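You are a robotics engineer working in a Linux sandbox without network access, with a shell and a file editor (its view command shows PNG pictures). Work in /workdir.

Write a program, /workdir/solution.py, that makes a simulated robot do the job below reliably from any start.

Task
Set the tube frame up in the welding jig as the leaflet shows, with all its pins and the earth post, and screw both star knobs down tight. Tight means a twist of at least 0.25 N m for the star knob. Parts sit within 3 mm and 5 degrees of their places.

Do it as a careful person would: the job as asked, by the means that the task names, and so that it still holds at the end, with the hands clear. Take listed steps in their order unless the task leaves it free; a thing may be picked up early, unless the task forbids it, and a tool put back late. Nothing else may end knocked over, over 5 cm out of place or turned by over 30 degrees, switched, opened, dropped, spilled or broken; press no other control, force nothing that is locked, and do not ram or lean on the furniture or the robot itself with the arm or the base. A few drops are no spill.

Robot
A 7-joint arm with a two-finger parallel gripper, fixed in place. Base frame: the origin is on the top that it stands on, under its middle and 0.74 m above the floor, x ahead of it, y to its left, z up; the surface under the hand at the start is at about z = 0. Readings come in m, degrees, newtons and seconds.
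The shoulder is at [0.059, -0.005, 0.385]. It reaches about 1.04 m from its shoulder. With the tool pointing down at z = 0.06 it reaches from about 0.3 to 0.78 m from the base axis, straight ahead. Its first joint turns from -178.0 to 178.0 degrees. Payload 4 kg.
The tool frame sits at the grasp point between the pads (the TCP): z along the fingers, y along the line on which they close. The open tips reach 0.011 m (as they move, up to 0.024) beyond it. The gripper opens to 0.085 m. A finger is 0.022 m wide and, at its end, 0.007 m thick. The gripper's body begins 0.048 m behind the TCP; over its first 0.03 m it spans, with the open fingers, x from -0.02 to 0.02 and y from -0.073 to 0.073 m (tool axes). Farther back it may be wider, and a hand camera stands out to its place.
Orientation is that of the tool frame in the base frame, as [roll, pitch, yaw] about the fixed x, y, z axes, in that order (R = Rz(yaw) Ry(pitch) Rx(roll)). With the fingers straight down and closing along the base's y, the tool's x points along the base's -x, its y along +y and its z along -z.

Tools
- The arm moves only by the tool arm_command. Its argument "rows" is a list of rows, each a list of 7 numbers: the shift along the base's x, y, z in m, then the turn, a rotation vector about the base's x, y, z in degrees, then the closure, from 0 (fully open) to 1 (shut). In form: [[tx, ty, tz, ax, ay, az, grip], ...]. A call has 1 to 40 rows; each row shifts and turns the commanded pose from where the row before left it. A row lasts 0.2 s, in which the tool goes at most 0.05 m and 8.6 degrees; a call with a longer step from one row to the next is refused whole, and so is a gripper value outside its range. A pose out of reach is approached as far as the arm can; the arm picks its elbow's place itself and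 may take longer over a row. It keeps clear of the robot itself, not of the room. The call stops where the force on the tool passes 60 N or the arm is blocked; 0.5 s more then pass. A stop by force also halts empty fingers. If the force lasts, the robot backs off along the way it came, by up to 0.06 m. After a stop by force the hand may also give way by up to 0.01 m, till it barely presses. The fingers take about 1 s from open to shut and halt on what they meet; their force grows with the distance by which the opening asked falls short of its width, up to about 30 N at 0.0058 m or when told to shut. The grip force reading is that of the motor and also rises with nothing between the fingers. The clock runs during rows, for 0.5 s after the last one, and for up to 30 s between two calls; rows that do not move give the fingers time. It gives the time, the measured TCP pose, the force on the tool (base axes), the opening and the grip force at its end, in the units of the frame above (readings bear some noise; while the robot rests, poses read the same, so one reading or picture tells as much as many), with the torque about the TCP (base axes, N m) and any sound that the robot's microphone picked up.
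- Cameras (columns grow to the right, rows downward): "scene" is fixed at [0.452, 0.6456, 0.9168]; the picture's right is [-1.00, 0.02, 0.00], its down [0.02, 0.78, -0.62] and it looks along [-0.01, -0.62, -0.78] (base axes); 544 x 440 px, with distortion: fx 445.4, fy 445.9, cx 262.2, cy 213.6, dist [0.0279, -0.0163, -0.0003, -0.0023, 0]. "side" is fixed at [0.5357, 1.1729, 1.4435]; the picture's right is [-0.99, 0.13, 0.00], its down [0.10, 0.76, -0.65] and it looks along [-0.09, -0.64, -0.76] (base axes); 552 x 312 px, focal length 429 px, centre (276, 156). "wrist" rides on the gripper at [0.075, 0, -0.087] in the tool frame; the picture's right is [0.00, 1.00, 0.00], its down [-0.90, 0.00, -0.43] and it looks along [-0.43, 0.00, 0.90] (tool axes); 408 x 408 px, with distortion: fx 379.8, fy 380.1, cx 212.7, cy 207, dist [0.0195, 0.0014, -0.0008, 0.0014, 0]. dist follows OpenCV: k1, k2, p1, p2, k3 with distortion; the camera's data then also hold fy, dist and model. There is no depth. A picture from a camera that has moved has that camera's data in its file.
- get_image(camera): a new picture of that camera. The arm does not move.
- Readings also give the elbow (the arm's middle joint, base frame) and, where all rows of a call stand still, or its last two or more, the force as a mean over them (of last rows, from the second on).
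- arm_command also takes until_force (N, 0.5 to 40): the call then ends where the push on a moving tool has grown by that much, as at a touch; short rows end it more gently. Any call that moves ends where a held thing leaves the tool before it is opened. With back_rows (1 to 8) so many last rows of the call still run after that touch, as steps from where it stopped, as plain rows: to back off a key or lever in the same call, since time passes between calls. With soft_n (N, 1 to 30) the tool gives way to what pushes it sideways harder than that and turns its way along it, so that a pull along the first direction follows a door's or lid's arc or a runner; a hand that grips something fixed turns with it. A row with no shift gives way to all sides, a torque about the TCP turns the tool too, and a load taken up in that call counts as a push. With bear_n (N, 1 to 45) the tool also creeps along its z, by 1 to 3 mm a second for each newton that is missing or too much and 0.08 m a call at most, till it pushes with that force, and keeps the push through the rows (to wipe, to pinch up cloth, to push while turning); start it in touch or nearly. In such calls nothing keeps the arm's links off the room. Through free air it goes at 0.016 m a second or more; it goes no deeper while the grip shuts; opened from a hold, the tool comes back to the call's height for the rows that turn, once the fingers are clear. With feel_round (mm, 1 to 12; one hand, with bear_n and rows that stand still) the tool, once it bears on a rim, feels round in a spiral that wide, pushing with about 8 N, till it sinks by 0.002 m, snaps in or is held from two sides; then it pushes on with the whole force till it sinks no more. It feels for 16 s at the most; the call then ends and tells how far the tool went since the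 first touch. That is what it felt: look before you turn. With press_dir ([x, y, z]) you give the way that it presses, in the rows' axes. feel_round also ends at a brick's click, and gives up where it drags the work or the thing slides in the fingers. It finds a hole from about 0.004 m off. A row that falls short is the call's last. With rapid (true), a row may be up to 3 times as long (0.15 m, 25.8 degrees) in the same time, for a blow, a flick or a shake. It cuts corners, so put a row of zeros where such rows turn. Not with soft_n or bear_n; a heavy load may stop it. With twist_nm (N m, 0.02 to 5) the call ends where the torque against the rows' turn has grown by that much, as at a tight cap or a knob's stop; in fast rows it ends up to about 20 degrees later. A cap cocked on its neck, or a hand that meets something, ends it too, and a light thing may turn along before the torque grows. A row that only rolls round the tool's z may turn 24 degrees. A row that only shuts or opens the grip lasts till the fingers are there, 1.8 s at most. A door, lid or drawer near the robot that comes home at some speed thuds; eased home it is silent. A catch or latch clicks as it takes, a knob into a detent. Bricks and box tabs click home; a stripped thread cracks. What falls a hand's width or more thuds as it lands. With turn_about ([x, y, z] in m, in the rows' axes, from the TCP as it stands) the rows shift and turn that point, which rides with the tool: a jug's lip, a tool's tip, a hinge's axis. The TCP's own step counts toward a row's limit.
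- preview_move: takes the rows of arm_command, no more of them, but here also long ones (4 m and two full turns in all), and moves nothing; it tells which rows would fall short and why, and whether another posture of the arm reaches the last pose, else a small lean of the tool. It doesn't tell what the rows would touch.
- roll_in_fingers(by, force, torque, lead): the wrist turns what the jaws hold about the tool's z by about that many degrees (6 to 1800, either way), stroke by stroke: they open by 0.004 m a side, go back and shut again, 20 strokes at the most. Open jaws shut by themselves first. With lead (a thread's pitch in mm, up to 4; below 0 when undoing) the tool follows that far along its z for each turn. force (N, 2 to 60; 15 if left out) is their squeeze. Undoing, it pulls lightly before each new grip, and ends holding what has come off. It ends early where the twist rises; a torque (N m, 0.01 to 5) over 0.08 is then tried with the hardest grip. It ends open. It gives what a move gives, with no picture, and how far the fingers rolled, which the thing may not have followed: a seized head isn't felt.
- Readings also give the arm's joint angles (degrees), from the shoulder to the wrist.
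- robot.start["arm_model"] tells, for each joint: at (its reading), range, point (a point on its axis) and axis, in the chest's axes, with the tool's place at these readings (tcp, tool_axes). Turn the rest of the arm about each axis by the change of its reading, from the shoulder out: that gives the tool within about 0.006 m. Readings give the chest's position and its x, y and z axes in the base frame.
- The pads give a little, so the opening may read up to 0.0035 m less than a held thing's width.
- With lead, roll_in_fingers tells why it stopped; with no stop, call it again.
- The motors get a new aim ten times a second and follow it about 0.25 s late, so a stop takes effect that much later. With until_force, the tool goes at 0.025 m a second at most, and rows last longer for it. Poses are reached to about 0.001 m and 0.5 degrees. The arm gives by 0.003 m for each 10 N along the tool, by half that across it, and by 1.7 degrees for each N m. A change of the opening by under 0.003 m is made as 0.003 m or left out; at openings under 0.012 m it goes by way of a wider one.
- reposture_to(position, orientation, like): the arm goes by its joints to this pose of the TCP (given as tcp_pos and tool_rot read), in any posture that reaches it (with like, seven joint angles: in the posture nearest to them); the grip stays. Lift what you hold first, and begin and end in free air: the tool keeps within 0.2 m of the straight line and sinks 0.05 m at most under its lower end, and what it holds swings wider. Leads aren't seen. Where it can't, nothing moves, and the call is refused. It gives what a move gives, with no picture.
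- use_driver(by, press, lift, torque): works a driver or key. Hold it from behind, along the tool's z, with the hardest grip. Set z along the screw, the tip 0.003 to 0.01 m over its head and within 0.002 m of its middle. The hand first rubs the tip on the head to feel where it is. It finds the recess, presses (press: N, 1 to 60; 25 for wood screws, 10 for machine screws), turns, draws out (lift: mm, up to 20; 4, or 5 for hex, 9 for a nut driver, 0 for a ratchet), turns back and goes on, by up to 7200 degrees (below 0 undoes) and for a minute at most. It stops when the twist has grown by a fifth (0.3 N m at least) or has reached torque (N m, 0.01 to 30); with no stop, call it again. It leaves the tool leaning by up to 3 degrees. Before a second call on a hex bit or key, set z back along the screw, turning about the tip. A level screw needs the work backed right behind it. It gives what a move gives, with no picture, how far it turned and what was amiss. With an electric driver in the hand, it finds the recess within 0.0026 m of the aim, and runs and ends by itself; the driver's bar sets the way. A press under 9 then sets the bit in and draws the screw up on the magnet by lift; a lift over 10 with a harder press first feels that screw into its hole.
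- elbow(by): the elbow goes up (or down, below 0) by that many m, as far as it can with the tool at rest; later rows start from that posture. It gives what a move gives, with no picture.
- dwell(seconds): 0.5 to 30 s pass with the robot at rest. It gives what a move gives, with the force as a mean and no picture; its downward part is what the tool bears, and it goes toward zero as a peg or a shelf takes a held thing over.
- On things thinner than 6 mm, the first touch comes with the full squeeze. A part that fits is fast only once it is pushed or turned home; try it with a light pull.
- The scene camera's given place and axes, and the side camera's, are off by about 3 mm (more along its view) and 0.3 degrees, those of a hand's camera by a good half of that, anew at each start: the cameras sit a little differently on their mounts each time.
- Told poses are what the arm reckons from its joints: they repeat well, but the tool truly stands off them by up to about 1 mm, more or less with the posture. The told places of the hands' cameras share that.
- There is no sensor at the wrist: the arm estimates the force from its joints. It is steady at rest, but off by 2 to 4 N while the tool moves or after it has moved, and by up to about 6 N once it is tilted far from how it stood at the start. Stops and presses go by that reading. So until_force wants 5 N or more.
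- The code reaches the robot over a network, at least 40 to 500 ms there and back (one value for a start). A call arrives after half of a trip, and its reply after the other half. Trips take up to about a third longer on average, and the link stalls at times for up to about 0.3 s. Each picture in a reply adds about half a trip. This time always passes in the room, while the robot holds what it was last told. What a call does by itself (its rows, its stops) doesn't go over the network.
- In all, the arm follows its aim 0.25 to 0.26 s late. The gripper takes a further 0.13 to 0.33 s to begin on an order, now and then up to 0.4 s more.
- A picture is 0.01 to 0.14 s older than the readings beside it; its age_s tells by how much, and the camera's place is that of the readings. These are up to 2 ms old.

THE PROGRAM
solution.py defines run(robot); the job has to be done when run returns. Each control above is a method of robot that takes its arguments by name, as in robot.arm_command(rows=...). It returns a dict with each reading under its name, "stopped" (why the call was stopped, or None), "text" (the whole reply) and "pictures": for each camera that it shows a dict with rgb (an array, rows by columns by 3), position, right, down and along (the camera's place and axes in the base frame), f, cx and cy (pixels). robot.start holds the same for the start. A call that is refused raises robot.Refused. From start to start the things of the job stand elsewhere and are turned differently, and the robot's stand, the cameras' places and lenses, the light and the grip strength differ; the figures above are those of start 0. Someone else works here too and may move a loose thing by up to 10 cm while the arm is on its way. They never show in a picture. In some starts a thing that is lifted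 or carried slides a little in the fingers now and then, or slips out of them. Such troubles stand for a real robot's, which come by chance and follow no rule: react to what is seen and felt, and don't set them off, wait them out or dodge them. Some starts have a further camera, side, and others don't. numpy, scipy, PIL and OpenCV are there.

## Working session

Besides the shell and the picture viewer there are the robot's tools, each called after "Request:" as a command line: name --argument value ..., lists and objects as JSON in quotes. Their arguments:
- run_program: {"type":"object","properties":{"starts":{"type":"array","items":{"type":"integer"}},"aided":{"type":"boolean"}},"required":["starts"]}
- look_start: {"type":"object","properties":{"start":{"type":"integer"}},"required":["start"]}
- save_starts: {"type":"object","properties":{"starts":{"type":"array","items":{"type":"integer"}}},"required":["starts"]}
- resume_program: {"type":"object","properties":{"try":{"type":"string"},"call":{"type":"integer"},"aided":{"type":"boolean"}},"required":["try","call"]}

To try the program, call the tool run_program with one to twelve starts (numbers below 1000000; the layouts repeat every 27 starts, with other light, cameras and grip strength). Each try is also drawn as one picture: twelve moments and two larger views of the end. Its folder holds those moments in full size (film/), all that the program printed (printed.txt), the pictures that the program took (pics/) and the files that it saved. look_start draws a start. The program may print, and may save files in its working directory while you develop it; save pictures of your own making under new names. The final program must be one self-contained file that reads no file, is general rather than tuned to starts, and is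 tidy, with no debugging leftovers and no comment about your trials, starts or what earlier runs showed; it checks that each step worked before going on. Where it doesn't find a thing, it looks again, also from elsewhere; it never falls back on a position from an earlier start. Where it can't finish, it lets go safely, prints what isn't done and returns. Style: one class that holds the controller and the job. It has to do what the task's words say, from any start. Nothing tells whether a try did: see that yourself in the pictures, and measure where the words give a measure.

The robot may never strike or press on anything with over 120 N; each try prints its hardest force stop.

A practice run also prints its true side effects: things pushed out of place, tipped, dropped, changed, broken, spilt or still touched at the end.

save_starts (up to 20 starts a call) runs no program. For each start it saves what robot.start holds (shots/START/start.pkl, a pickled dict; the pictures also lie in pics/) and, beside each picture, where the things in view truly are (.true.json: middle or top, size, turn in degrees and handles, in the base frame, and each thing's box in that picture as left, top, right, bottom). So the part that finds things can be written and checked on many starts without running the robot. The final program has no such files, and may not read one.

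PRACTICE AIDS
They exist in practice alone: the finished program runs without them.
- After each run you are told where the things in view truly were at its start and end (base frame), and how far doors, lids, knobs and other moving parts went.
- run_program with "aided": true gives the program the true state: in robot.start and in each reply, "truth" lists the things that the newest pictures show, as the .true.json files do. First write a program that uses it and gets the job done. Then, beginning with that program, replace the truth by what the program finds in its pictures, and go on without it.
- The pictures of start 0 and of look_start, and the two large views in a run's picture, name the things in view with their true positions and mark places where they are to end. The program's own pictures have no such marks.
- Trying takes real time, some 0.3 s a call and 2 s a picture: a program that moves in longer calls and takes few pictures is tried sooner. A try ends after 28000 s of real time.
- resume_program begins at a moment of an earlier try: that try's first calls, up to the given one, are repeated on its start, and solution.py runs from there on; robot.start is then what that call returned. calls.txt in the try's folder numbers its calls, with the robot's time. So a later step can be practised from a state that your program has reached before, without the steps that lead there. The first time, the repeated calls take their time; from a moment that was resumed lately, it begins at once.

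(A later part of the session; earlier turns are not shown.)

```bash
cd /workdir; ls; wc -l src/*.py; cat build.sh res.sh; cat dev/job.py
```

```text
__pycache__
brief.py
build.sh
dev
devlib.py
geo.py
jig0.py
jigs.json
lib.py
mont.py
off.py
pics
plotall.py
rect.py
res.sh
runs
shots
solution.py
src
start0
t1.py
t10.py
t11.py
t12.py
t13.py
t14.py
t15.py
t2.py
t3.py
t4.py
t5.py
t6.py
t7.py
t8.py
t9.py
truth.py
v
  187 src/a_head.py
  292 src/b_body.py
   65 src/c_move.py
  235 src/d_view.py
  153 src/e_fit.py
  254 src/f_find.py
  176 src/g_plan.py
  140 src/h_handle.py
   41 src/z_job.py
 1543 total
#!/bin/bash
cd /workdir; cat src/[a-z]_*.py > lib.py
if [ -n "$1" ]; then cat lib.py dev/$1.py > solution.py; else cat lib.py > solution.py; fi
python3 -m py_compile solution.py
#!/bin/bash
# usage: res.sh RUN SEAT [UPTO] ; or res.sh none
cd /workdir
if [ "$1" = none ]; then sed -i "s/^RESUME = .*/RESUME = None/; s/^UPTO = .*/UPTO = ${2:-19}/" dev/job.py
else sed -i "s/^RESUME = .*/RESUME = ('$1', $2)/; s/^UPTO = .*/UPTO = ${3:-19}/" dev/job.py; grep "=== SEAT $2 " runs/$1/log.txt; fi
./build.sh job


import pickle, time, traceback, glob
RESUME = None
UPTO = 19
np.set_printoptions(precision=2, suppress=True, linewidth=220)
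LOG = open('log.txt', 'w')
def log(*a): print(*a, file=LOG, flush=True)
def tw(T): t = twist_of(T); return np.r_[t[:3] * 1000, np.degrees(t[3:])]
class Spy:
    def __init__(s, r): s.r = r; s.start = r.start; s.Refused = r.Refused; s.n = 0
    def __getattr__(s, name):
        def call(**k):
            try: o = getattr(s.r, name)(**k)
            except s.r.Refused as e: log('   REFUSED', name, str(e)[:150], k.get('like')); raise
            s.n += 1
            if name == 'get_image': log(' #%d image' % s.n); return o
            a = {x: y for x, y in k.items() if x not in ('rows', 'position', 'orientation', 'like')}
            if 'rows' in k: r = np.array(k['rows']); a['d'] = np.r_[r[:, :3].sum(0) * 1000, r[:, 3:6].sum(0), r[-1, 6]].round(2).tolist()
            log(' #%d t%.0f' % (s.n, o['time_s']), name[:7], a, '->', np.array(o['tcp_pos']) * 1000, np.array(o['tool_rot']), 'F', np.array(o['ft_force']), 'gap %.1f' % (o['finger_gap'] * 1000),
                ('q %s' % np.round(o['joint angles']).astype(int)) if name[0] == 'r' else '', 'STOP ' + o['stopped'] if o['stopped'] else '',
                '\n      ' + o['text'][:900].replace('\n', ' | ') if name in ('roll_in_fingers',) or 'feel_round' in k or 'twist_nm' in k else '')
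            return o
        return call
def wrapm(name, after):
    f = getattr(JigSetter, name, None)
    if f is None: return
    def g(self, *a, **k):
        pre = self.held.in_hand if self.held else None; t = time.process_time()
        r = f(self, *a, **k); after(self, a, r, pre, time.process_time() - t); return r
    setattr(JigSetter, name, g)
def tilt(T): return round(math.degrees(math.asin(np.clip(T[2, 0], -1, 1))))
def keep(self, a, v, pre, t):
    w = Record(**{**vars(v), 'rgb': v.rgb.astype(np.uint8), 'held': Record(**vars(self.held)) if self.held else None, 'things': pickle.loads(pickle.dumps(self.things))})
    pickle.dump(w, open('view%03d.pkl' % self.robot.n, 'wb'))
wrapm('snap', keep)
wrapm('plan', lambda s, a, p, pre, t: log('PLAN %.1fs' % t, None if p is None else (p.thing.kind, p.thing.attitude, p.thing.pose[:3, 3] * 1000, 'seat' if p.seat else 'spot', 'cost %.1f' % p.cost, 'tilt', tilt(p.tool), tilt(p.goal @ invert(p.in_hand)), 'open %.0f' % (p.opening * 1000), 'hand', p.in_hand[:3, 3] * 1000, len(p.lift))))
wrapm('relocate', lambda s, a, r, pre, t: log('RELOC %.1fs' % t, r, a[0].kind, a[0].attitude, a[0].pose[:3, 3] * 1000, 'yaw %.1f score %.2f' % (bearing(a[0].pose[:, 0]), a[0].score)))
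wrapm('check_hold', lambda s, a, r, pre, t: log('HOLD', tw(pose((0, 0, -0.017)) @ s.held.in_hand @ invert(pre) @ pose((0, 0, 0.017))), 'like %.2f' % s.likeness(s.held.kind, a[0].tool @ s.held.in_hand, [a[0]], held=True)[0]))
wrapm('jig_in', lambda s, a, r, pre, t: log('JIG', tw(invert(a[0].tool) @ r @ invert(s.jig.pose) @ a[0].tool)))


wrapm('inspect', lambda s, a, r, pre, t: log('INSPECT', r, a[0].kind, tw(invert(s.jig.pose @ (a[0].seat.pose if a[0].seat else np.eye(4))) @ a[0].pose)[[0, 1, 5]], 'score %.2f' % a[0].score))
wrapm('review', lambda s, a, r, pre, t: log('REVIEW %.1fs' % t, 'missing', s.missing({**PARTS, 'rack': 1})))
_print = print
def print(*a, **k):
    if k: _print(*a, **k)
    else: log('SAID', *a); _print(*a)
def aimlog(s, a, r, pre, t):
    log('      e', (s.tool[:3, 3] - a[1][:3, 3]) * 1000, turn_between(a[1], s.tool))
wrapm('command', aimlog)


def run(robot):
    t0 = time.time(); spy = Spy(robot)
    if RESUME:
        j = JigSetter.__new__(JigSetter); state, seats, first, spy.n = pickle.load(open('/workdir/runs/%s/ck%02d.pkl' % RESUME, 'rb'))
        vars(j).update(state); j.robot = spy; j.jig.seat = None; j.aim = vars(j).get('aim', j.tool)
    else:
        j = JigSetter(spy); j.survey(); seats = j.seats(); first = 0
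        log('SURVEY', [(t.kind, t.attitude[0], (t.pose[:2, 3] * 1000).round().tolist()) for t in j.things[1:]])
    try:
        for i, seat in list(enumerate(seats))[first:UPTO]:
            pickle.dump(({k: v for k, v in vars(j).items() if k != 'robot'}, seats, i, spy.n), open('ck%02d.pkl' % i, 'wb'))
            log('=== SEAT', i, seat.kind, seat.pose[:3, 3] * 1000, 'call', spy.n)
            j.install(seat)
        i += 1
        pickle.dump(({k: v for k, v in vars(j).items() if k != 'robot'}, seats, i, spy.n), open('ck%02d.pkl' % i, 'wb'))
    except Exception:
        log(traceback.format_exc()); print('FAILED at seat', i, traceback.format_exc().splitlines()[-1])
    print('real', round(time.time() - t0), 'calls', spy.n)
```

```bash
cd /workdir; cat src/a_head.py src/b_body.py
```

```text
"""Sets a tube frame up in a welding jig: pins, tubes, clamp bars, star knobs, earth post.

Lengths are in metres and angles in degrees. A pose is a 4 x 4 matrix in the base frame.
A part's own frame has its origin in the middle of its foot, z up and x along its length.
A solid is a convex body, given as rows of planes (nx, ny, nz, d) with n . p + d <= 0 inside.
"""
import itertools
import math
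from types import SimpleNamespace as Record

import cv2
import numpy as np
from scipy.linalg import block_diag
from scipy.sparse.csgraph import dijkstra
from scipy.spatial.transform import Rotation

MM = 0.001
UP = np.array([0.0, 0.0, 1.0])

# The jig, in its own frame: the origin is the middle of its top, the red ring is at +x, +y.
JIG_SIZE = np.array([350, 250, 40]) * MM
OUTER_PINS = np.array([(100, -100), (-100, -100), (100, 100), (-100, 100)]) * MM
INNER_PINS = np.array([(100, 0), (150, 0), (-100, 0), (-150, 0)]) * MM
EARTH_HOLE = np.array([150, 100]) * MM
HOLES = np.array([(x, y) for x in range(-150, 151, 50) for y in range(-100, 101, 50)
                  if (abs(x), y) != (50, 0)]) * MM
STUDS = np.array([(50, 0), (-50, 0)]) * MM
SHANK, STUD_TOP, PITCH = 18 * MM, 47 * MM, 1.5 * MM
HOLE_RADIUS, RING_RADII = 8 * MM, (10 * MM, 17 * MM)
LOBES, STAR_RADIUS, STAR_DEPTH, BORE_RADIUS = 7, 19.2 * MM, 2.6 * MM, 5.1 * MM

# Round parts as (radius, height) along their outline; long parts as (length, width, height).
PROFILES = {
    "pin": np.array([(6.3, 0), (7.8, 1.5), (7.8, 18), (12, 18), (12, 32.5), (9, 39)]) * MM,
    "post": np.array([(6.3, 0), (7.8, 1.5), (7.8, 18), (12, 18), (12, 26), (8, 26), (8, 55),
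                      (10, 55), (10, 59), (8, 61)]) * MM,
    "knob": np.array([(10.5, 0), (10.5, 12), (19.2, 12), (19.2, 25.5)]) * MM,
    "stud": np.array([(12, 0), (12, 18), (9, 22), (5, 22), (5, 47)]) * MM,
}
BLOCKS = {
    "long": np.array([274, 25, 25]) * MM,
    "short": np.array([174, 25, 25]) * MM,
    "cross": np.array([124, 25, 25]) * MM,
    "bar": np.array([170, 28, 12]) * MM,
    "rack": np.array([244, 100, 24]) * MM,
}
RACK_HOLES = np.array([(x, y) for x in range(-100, 101, 50) for y in (-27.5, 27.5)]) * MM
MITRED = ("long", "short")
TUBES, TUBE_CORNER = ("long", "short", "cross"), 1.7 * MM
FURNITURE = ("jig", "leaflet")
PARTS = {"bar": 2, "post": 1, "long": 2, "short": 2, "cross": 2, "knob": 2, "pin": 8}

# The leaflet's easel from the side as (back, up), starting at its front edge, and its width.
EASEL = np.array([(0, 0), (190, 0), (190, 4), (156, 262), (151, 263), (0, 4)]) * MM
EASEL_WIDTH = 420 * MM

# The ways a round part rests: its pitch, and the height, half length and half width of what
# shows of it from above.
ATTITUDES = {
    "pin": {"upright": (0, 37, 10, 10), "lying": (90, 17, 19, 9), "inverted": (180, 21, 11, 11)},
    "post": {"upright": (0, 59, 10, 10), "lying": (90, 17, 30, 9), "inverted": (180, 50, 11, 11)},
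    "knob": {"upright": (0, 25, 18, 18), "lying": (90, 30, 11, 17), "inverted": (180, 16, 18, 18)},
}
NEUTRAL, BLUE, COPPER, FOREIGN = range(4)

# Where the fingers go on a resting part: the width between them, the places along the part,
# and how high their lowest corner stays over the surface, the liked values first.
GRIPS = {
    ("pin", "upright"): (24, (0,), (20,)),
    ("pin", "lying"): (24, (10, 6, 13), (2,)),
    ("pin", "inverted"): (24, (0,), (7, 11)),
    ("post", "upright"): (24, (0,), (20,)),
    ("post", "lying"): (24, (-8, -3), (2,)),
    ("post", "inverted"): (24, (0,), (30,)),
    ("knob", "upright"): (37, (0,), (11,)),
    ("knob", "lying"): (37, (6,), (8,)),
    ("knob", "inverted"): (37, (0,), (2,)),
    ("long", "upright"): (25, (0, 20, -20, 40, -40), (7, 13, 18)),
    ("short", "upright"): (25, (28, -28, 0, 42, -42), (7, 13, 18)),
    ("cross", "upright"): (25, (28, -28, 0, 42, -42), (7, 13, 18)),
    ("bar", "upright"): (28, (0, 22, -22, 42, -42), (2.5, 5)),
}
HOVER, PEEK = 85 * MM, 42 * MM

# A part's way into its seat, as offsets (along, outward, up, pitch) from it. A long tube is pushed
# against its pins, a short one comes in from outside the mitres, a cross tube dips one end first.
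ENTRIES = {
    "pin": [(0, 0, 22, 0), (0, 0, -1, 0)],
    "post": [(0, 0, 22, 0), (0, 0, -1, 0)],
    "long": [(0, -1.5, 26, 0), (0, -1.5, 1.5, 0), (0, 1.4, 1.5, 0), (0, 1.4, -1, 0)],
    "short": [(0, 2.3, 30, 0), (0, 2.3, 21, 0), (0, 0.2, 18.5, 0), (0, 0.2, -1, 0)],
    "cross": [(-1.2, 0, 32, 2.5), (-1.2, 0, 25, 2.5), (1.2, 0, 25, 2.5), (1, 0, 19, 0), (0, 0, -1, 0)],
    "bar": [(0, 0, 26, 0), (0, 0, -1, 0)],
    "knob": [(0, 0, 15, 0), (0, 0, 5, 0)],
}

FULL_GAP = 0.0852
PLANES = 14


def pose(place=(0, 0, 0), yaw=0.0, pitch=0.0, roll=0.0):
    """The pose at a place, turned by Rz(yaw) Ry(pitch) Rx(roll)."""
    out = np.eye(4)
    out[:3, :3] = Rotation.from_euler("xyz", [roll, pitch, yaw], degrees=True).as_matrix()
    out[:len(place), 3] = place
    return out


def shifted(frame, shift):
    out = frame.copy()
    out[:3, 3] += shift
    return out


def carry(frame, points):
    """Points given in a frame, in that frame's parent."""
    return np.asarray(points) @ frame[:3, :3].T + frame[:3, 3]


def invert(frame):
    out = np.eye(4)
    out[:3, :3] = frame[:3, :3].T
    out[:3, 3] = -frame[:3, :3].T @ frame[:3, 3]
    return out


def twisted(twist):
    """The pose of a shift and a rotation vector in radians."""
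    out = pose(twist[:3])
    out[:3, :3] = Rotation.from_rotvec(twist[3:]).as_matrix()
    return out


def twist_of(frame):
    return np.r_[frame[:3, 3], Rotation.from_matrix(frame[:3, :3]).as_rotvec()]


def adjoint(frame):
    """The matrix that takes a small twist from a frame to that frame's parent."""
    turn = frame[:3, :3]
    return np.block([[turn, np.cross(frame[:3, 3], turn.T).T], [np.zeros((3, 3)), turn]])


def leeway(x, y, z, roll, pitch, yaw, frame=np.eye(4)):
    """The weight matrix for a twist that may be so many mm and degrees along a frame's axes."""
    spread = np.r_[np.array([x, y, z]) * MM, np.radians([roll, pitch, yaw])] + 1e-6
    scaled = adjoint(invert(frame)) / spread[:, None]
    return scaled.T @ scaled


def turn_between(a, b):
    """The rotation vector about the base's axes that turns pose a into pose b."""
    return Rotation.from_matrix(b[:3, :3] @ a[:3, :3].T).as_rotvec(degrees=True)


def bearing(vector):
    return math.degrees(math.atan2(vector[1], vector[0]))


def heading(angle):
    return np.array([math.cos(math.radians(angle)), math.sin(math.radians(angle)), 0.0])


def wrap(angle):
    return (angle + 180) % 360 - 180


def norm(vectors):
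    return np.linalg.norm(vectors, axis=-1)


def unit(vectors):
    return vectors / np.maximum(norm(vectors), 1e-12)[..., None]


def new_thing(kind, frame, attitude="upright", doubt=0.0, score=0.0):
    """What is known of a thing: how it rests, how far that may be off, and its seat once it has one."""
    return Record(kind=kind, pose=frame, attitude=attitude, doubt=doubt, score=score, racked=False, seat=None)


class Setback(Exception):
    """A step did not work; the message says why."""


class JigSetter:
    """The controller and the job."""

    # ------------------------------------------------------------------ shapes and clearance

    @staticmethod
    def prism(outline, bottom, top, frame=np.eye(4)):
        """The solid over a convex, anticlockwise outline."""
        outline = np.asarray(outline, float)
        along = unit(np.roll(outline, -1, 0) - outline)
        out = np.c_[along[:, 1], -along[:, 0]]
        planes = np.tile([0.0, 0.0, 1.0, -top], (PLANES, 1))
        planes[1] = 0, 0, -1, bottom
        planes[2:2 + len(out)] = np.c_[out, np.zeros(len(out)), -(out * outline).sum(1)]
        return planes @ invert(frame)

    def box(self, low, high, frame=np.eye(4)):
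        outline = [low[:2], (high[0], low[1]), high[:2], (low[0], high[1])]
        return self.prism(outline, low[2], high[2], frame)

    def drum(self, radius, bottom, top, frame=np.eye(4)):
        angles = np.arange(PLANES - 2) * 2 * np.pi / (PLANES - 2)
        return self.prism(1.02 * radius * np.c_[np.cos(angles), np.sin(angles)], bottom, top, frame)

    @staticmethod
    def outline(kind):
        """A long part seen from above; a mitred tube has its longer side at +y."""
        x, y = BLOCKS[kind][:2] / 2
        cut = 2 * y if kind in MITRED else 0
        return np.array([(cut - x, -y), (x - cut, -y), (x, y), (-x, y)])

    def solids(self, kind, frame, girth=max):
        """The solids that a thing consists of; a taper counts with its girth."""
        if kind in PROFILES:
            steps = itertools.pairwise(PROFILES[kind])
            return [self.drum(girth(a[0], b[0]), a[1], b[1], frame) for a, b in steps if b[1] > a[1]]
        if kind in BLOCKS:
            return [self.prism(self.outline(kind), 0, BLOCKS[kind][2], frame)]
        if kind == "unseen":
            return [self.box((-2, 0.15, 0), (2, 2, 0.27), frame)]
        if kind == "leaflet":
            return [self.prism(EASEL, -EASEL_WIDTH / 2, EASEL_WIDTH / 2, frame @ pose(yaw=90, roll=90))]
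        x, y, height = JIG_SIZE * (0.5, 0.5, 1)
        tabs = [self.box((-x - 0.018, side - 0.011, -height), (x + 0.018, side + 0.011, 0.009 - height),
                         frame) for side in (-0.09, 0.09)]
        studs = [solid for stud in STUDS for solid in self.solids("stud", frame @ pose(stud))]
        return [self.box((-x, -y, -height), (x, y, 0), frame)] + tabs + studs

    def stand(self):
        """The robot's own plate, pedestal, column, and its pole with the head."""
        return [self.box((-0.1, -0.137, 0.068), (0.122, 0.213, 0.102)),
                self.drum(0.125, 0, 0.07),
                self.drum(0.052, 0.1, 0.43, pose(self.shoulder[:2])),
                self.drum(0.035, 0.1, 0.92, pose((-0.06, 0.17))),
                self.box((-0.1, 0.105, 0.76), (0.045, 0.235, 0.93))]

    def obstacles(self, without=(), margin_of_doubt=True):
        """All solids known to stand in the way."""
        found = self.stand()
        for thing in self.things:
            if not any(thing is other for other in without):
                grown = (0, 0, 0, thing.doubt if margin_of_doubt else 0)
                found += [solid - grown for solid in self.solids(thing.kind, thing.pose)]
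        return np.array(found)

    def furniture(self):
        """The solids that stay where they are."""
        return self.obstacles([thing for thing in self.things if thing.kind not in FURNITURE and not thing.seat], False)

    def airspace(self):
        """The obstacles, and a layer over the table for things that someone may have moved."""
        return np.vstack([self.obstacles(), [self.box((-2, -2, -1), (2, 2, self.level + 0.045))]])

    def skin(self, kind):
        """Points on a part's surface, in its own frame."""
        if kind in PROFILES:
            ring = np.array([heading(angle) for angle in range(0, 360, 30)])
            return np.vstack([ring * radius + UP * z for radius, z in PROFILES[kind]])
        if kind == "jig":
            return np.array(list(itertools.product((-0.5, 0.5), (-0.5, 0.5), (-1, 0)))) * JIG_SIZE
        if kind == "leaflet":
            return np.array([(x, *corner) for x in np.linspace(-0.5, 0.5, 9) * EASEL_WIDTH for corner in EASEL])
        corners = self.outline(kind)
        rim = np.vstack([np.linspace(a, b, int(norm(b - a) / 0.012) + 2)
                         for a, b in zip(corners, np.roll(corners, -1, 0))])
        return np.vstack([np.c_[rim, np.full(len(rim), z)] for z in (0, BLOCKS[kind][2])])

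    @staticmethod
    def tip_reach(gap):
        """How far the finger tips stand out beyond the TCP at an opening."""
        return math.sqrt(0.05715 ** 2 - (gap / 2 - 0.0049) ** 2) - 0.0323

    def hand_balls(self, gap):
        """Balls (x, y, z, radius) in the tool frame that outline the hand and the wrist."""
        tip = self.tip_reach(gap) / MM
        finger = [(x, y, tip - up, 0) for x in (-11, -5.5, 0, 5.5, 11) for y in (0, 7)
                  for up in (0, 6, 12, 20, 28)]
        finger += [(x, y, tip - up, 0) for x in (-7.5, 0, 7.5)
                   for y, up in ((13, 6), (13, 13), (13.5, 20), (15, 27))]
        finger += [(x, y, tip - up, 5) for x in (-10, 0, 10)
                   for y, up in ((3, 39), (12, 38), (24, 46), (3, 52))]
        finger = np.array(finger, float) + (0, gap / 2 / MM, 0, 0)
        middle = (gap / 2 / MM + 20 + 56) / 2
        side = [(x, y, z, 12) for x in (-7, 7) for y, z in ((middle, -52), (56, -76), (24, -68))]
        side = np.vstack([finger, side])
        body = [(x, y, -58, 10) for x in (-10, 10) for y in (-10, 10)]
        body += [(-42, y, z, 16) for y in (-6, 6) for z in (-95, -115)]
        body += [(80, y, -100, 19) for y in (-8, 8)] + [(55, 0, -112, 14)]
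        body += [(62, y, -149, 23) for y in (-26, 0, 26)]
        body += [(0, 0, -z, 46) for z in (125, 160, 200, 240, 280, 310)]
        return np.vstack([side, side * (1, -1, 1, 1), np.add(body, (0, 0, 0, 3))]) * MM

    def load_balls(self, kind, in_hand):
        points = carry(in_hand, self.skin(kind))
        return np.c_[points, np.zeros(len(points))]

    def clearance(self, tools, balls, solids, floor=True):
        """For each tool pose, the least distance of the balls from the solids, table and wall."""
        tools = np.asarray(tools).reshape(-1, 4, 4)
        points = (tools[:, None, :3, :3] @ balls[None, :, :3, None])[..., 0] + tools[:, None, :3, 3]
        return self.distance(points, balls[:, 3], solids, floor).min(1)

    def distance(self, points, radii, solids, floor=True):
        """Distances up to 0.05 from balls (poses x balls x 3) to solids, table and wall."""
        least = np.full(points.shape[:2], 0.05)
        if floor:
            least = np.minimum(least, points[..., 2] - self.level - radii)
        if self.table is not None:
            off_table = (points @ self.table[2:6, :3].T + self.table[2:6, 3]).max(-1)
            in_own_room = 0.45 - norm(points[..., :2])
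            least = np.minimum(least, np.maximum(-off_table, in_own_room) - radii)
        middles = points.mean(1)
        spread = (norm(points - middles[:, None]) + radii).max(1)
        for solid in solids:
            near = (middles @ solid[:, :3].T + solid[:, 3]).max(-1) < spread + 0.05
            if near.any():
                apart = (solid[:, :3] @ points[near].reshape(-1, 3).T + solid[:, 3:]).max(0)
                least[near] = np.minimum(least[near], apart.reshape(-1, len(radii)) - radii)
        return least

    # ------------------------------------------------------------------ kinematics

    def learn_arm(self):
        start = self.robot.start
        model = start["arm_model"]
        chest = pose(start["chest position"])
        chest[:3, :3] = np.array(start["chest axes"]).T
        self.home = np.array(model["at"])
        self.limits = np.array(model["range"]).T
        self.pivots = carry(chest, model["point"])
        self.axes = unit(np.array(model["axis"]) @ chest[:3, :3].T)
        tool = pose(model["tcp"])
        tool[:3, :3] = Rotation.from_matrix(np.array(model["tool_axes"]).T).as_matrix()
        self.home_tool = chest @ tool
        self.shoulder = np.array([*self.pivots[0, :2], self.pivots[1, 2]])
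        joints = [self.shoulder, self.pivots[3], self.pivots[5], self.home_tool[:3, 3]]
        self.links = norm(np.diff(joints, axis=0))

    def forward(self, joints):
        """Tool poses, elbows and wrists for rows of joint angles."""
        joints = np.atleast_2d(joints)
        chain = np.tile(np.eye(4), (len(joints), 1, 1))
        places = []
        for axis, pivot, turn in zip(self.axes, self.pivots, (joints - self.home).T):
            places.append(chain[:, :3, :3] @ pivot + chain[:, :3, 3])
            step = np.tile(np.eye(4), (len(joints), 1, 1))
            step[:, :3, :3] = Rotation.from_rotvec(turn[:, None] * axis, degrees=True).as_matrix()
            step[:, :3, 3] = pivot - step[:, :3, :3] @ pivot
            chain = chain @ step
        return chain @ self.home_tool, places[3], places[5]

    def in_reach(self, tools):
        """Whether the wrist is neither too near the shoulder nor too far from it."""
        tools = np.asarray(tools)
        span = norm(tools[..., :3, 3] - tools[..., :3, 2] * self.links[2] - self.shoulder)
        return (span > 0.254) & (span < 0.722)

    def postures(self, tool):
        """Joint angles that reach a tool pose, and how awkward each posture is."""
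        if not self.in_reach(tool):
            return np.zeros((0, 7)), np.zeros(0)
        upper, fore, hand = self.links
        wrist = tool[:3, 3] - tool[:3, 2] * hand - self.shoulder
        span = norm(wrist)
        bend = math.acos((span ** 2 - upper ** 2 - fore ** 2) / (2 * upper * fore))
        lift = math.atan2(fore * math.sin(bend), upper + fore * math.cos(bend))
        swivel = np.arange(-48, 49, 6) + 0.01
        aim = Rotation.from_euler("ZY", [math.atan2(wrist[1], wrist[0]), math.acos(wrist[2] / span)])
        arm = (aim * Rotation.from_euler("z", swivel[:, None], degrees=True)
               * Rotation.from_euler("y", -lift))
        rest = ((arm * Rotation.from_euler("y", bend)).inv()
                * Rotation.from_matrix(tool[:3, :3] @ np.diag([-1.0, -1.0, 1.0])))

        def both_ways(turns):
            m = turns.as_matrix()
            angles = np.degrees([np.arctan2(m[:, 1, 2], m[:, 0, 2]), np.arccos(m[:, 2, 2].clip(-1, 1)),
                                 np.arctan2(m[:, 2, 1], -m[:, 2, 0])]).T
            return angles, angles * (1, -1, 1) + (180, 0, 180)

        bends = np.full(len(swivel), math.degrees(bend))
        joints = np.vstack([np.c_[a, bends, b] for a in both_ways(arm) for b in both_ways(rest)])
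        joints = wrap(joints * (1, 1, -1, 1, -1, 1, -1))
        spare = np.array([8, 8, 8, 0, 12, 8, 14])
        fine = ((joints > self.limits[0] + spare) & (joints < self.limits[1] - spare)).all(1)
        fine &= np.abs(joints[:, 2]) < 100
        awkward = ((np.tile(swivel, 4) / 30) ** 2 + (joints[:, 2] / 70) ** 2
                   + (joints[:, 4] / 90) ** 2 + (joints[:, 6] / 125) ** 4
                   + (np.minimum(joints[:, 1] + 8, 0) / 12) ** 2)
        return joints[fine], awkward[fine]

    def arm_clearance(self, joints, solids):
        """The least clearance of upper arm and forearm in each of these postures."""
        _, elbows, wrists = self.forward(joints)
        shares = np.linspace(0, 1, 7)[:, None]
        links = np.concatenate([self.shoulder + (elbows - self.shoulder)[:, None] * shares[3:],
                                elbows[:, None] + (wrists - elbows)[:, None] * shares[1:]], 1)
        radii = np.array([50, 52, 60, 70, 60, 50, 45, 45, 50, 55]) * MM
        return self.distance(links, radii, solids).min(1)

    def easiest(self, tool, near=None, count=1):
        """The best postures for a tool pose that keep the arm off its stand, with their costs."""
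        joints, cost = self.postures(tool)
        if len(joints):
            room = self.arm_clearance(joints, self.stand())
            joints, cost = joints[room > 0.012], (cost + 40 * (0.05 - room))[room > 0.012]
            if near is not None:
                cost = cost + np.abs(joints - near).sum(1) / 150
        order = np.argsort(cost)[:3 * count:3]
        return joints[order], cost[order]

    def moving_balls(self):
        balls = self.hand_balls(self.gap)
        if self.held:
            balls = np.vstack([balls, self.load_balls(self.held.kind, self.held.in_hand)])
        return balls

    def detours(self, here, end, scatter):
        """Postures to go by: over both ends of a way, round the stand, and some at random."""
        stops = []
        for joints in (here, end):
            tool = self.forward(joints)[0][0]
            offset = (tool[:3, 3] - self.shoulder) * (1, 1, 0)
            for rise, share in ((0.07, 0), (0.13, 0.3), (0.2, 1), (0, 0.6)):
                inward = (unit(offset) * 0.42 - offset) * share
                stops += list(self.easiest(shifted(tool, UP * rise + inward), joints, 2)[0])
            stops += list(joints + self.dice.normal(size=(scatter, 7)) * (30, 15, 30, 12, 20, 12, 20))
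        for side, spin, (out, height) in itertools.product(range(-150, 91, 30), (here[6], end[6]),
                                                           ((0.3, 0.2), (0.42, 0.22), (0.42, 0.33))):
            hub = self.shoulder * (1, 1, 0) + heading(side) * out + UP * height
            stops += list(self.easiest(pose(hub, side + spin, roll=180))[0])
        stops = np.array(stops).reshape(-1, 7)
        return stops[((stops > self.limits[0] + 4) & (stops < self.limits[1] - 4)).all(1)]

    def route(self, goal, barred=()):
        """Postures that lead to a tool pose clear of everything, not through the barred ones."""
        balls, solids = self.moving_balls(), self.airspace()
        here = np.array(self.reading["joint angles"])

        def rooms(joints):
            return self.arm_clearance(joints, solids), self.clearance(self.forward(joints)[0], balls, solids)

        def free(a, b):
            steps = np.linspace(a, b, int(np.abs(b - a).max() / 2.5) + 3)
            if any(np.abs(steps[1:] - joints).max(1).min() < 3 for joints in barred):
                return False
            return all(room.min() >= min(wanted, room[0] - 0.001, room[-1] - 0.001)
                       for room, wanted in zip(rooms(steps), (0.008, 0.02)))

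        ends, extra = self.easiest(goal, here, 3)
        if not len(ends):
            raise Setback("the place is out of reach")
        if free(here, ends[0]):
            return [ends[0]]
        for scatter in (0, 60):
            stops = self.detours(here, ends[0], scatter)
            arm, hand = rooms(stops)
            nodes = np.vstack([here, ends, stops[(arm > 0.01) & (hand > 0.02)]])
            costs = np.abs(nodes[:, None] - nodes).max(-1) + 25
            passed = set()
            for _ in range(400):
                lengths, before = dijkstra(costs, indices=0, return_predecessors=True)
                totals = lengths[1:1 + len(ends)] + 60 * extra
                if not np.isfinite(totals.min()):
                    break
                way = [1 + int(np.argmin(totals))]
                while way[0] != 0:
                    way.insert(0, before[way[0]])
                for a, b in itertools.pairwise(way):
                    if (a, b) not in passed and not free(nodes[a], nodes[b]):
                        costs[a, b] = costs[b, a] = np.inf
                        break
                    passed.add((a, b))
                else:
                    return list(nodes[way[1:]])
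        raise Setback("no clear way to the place")
```

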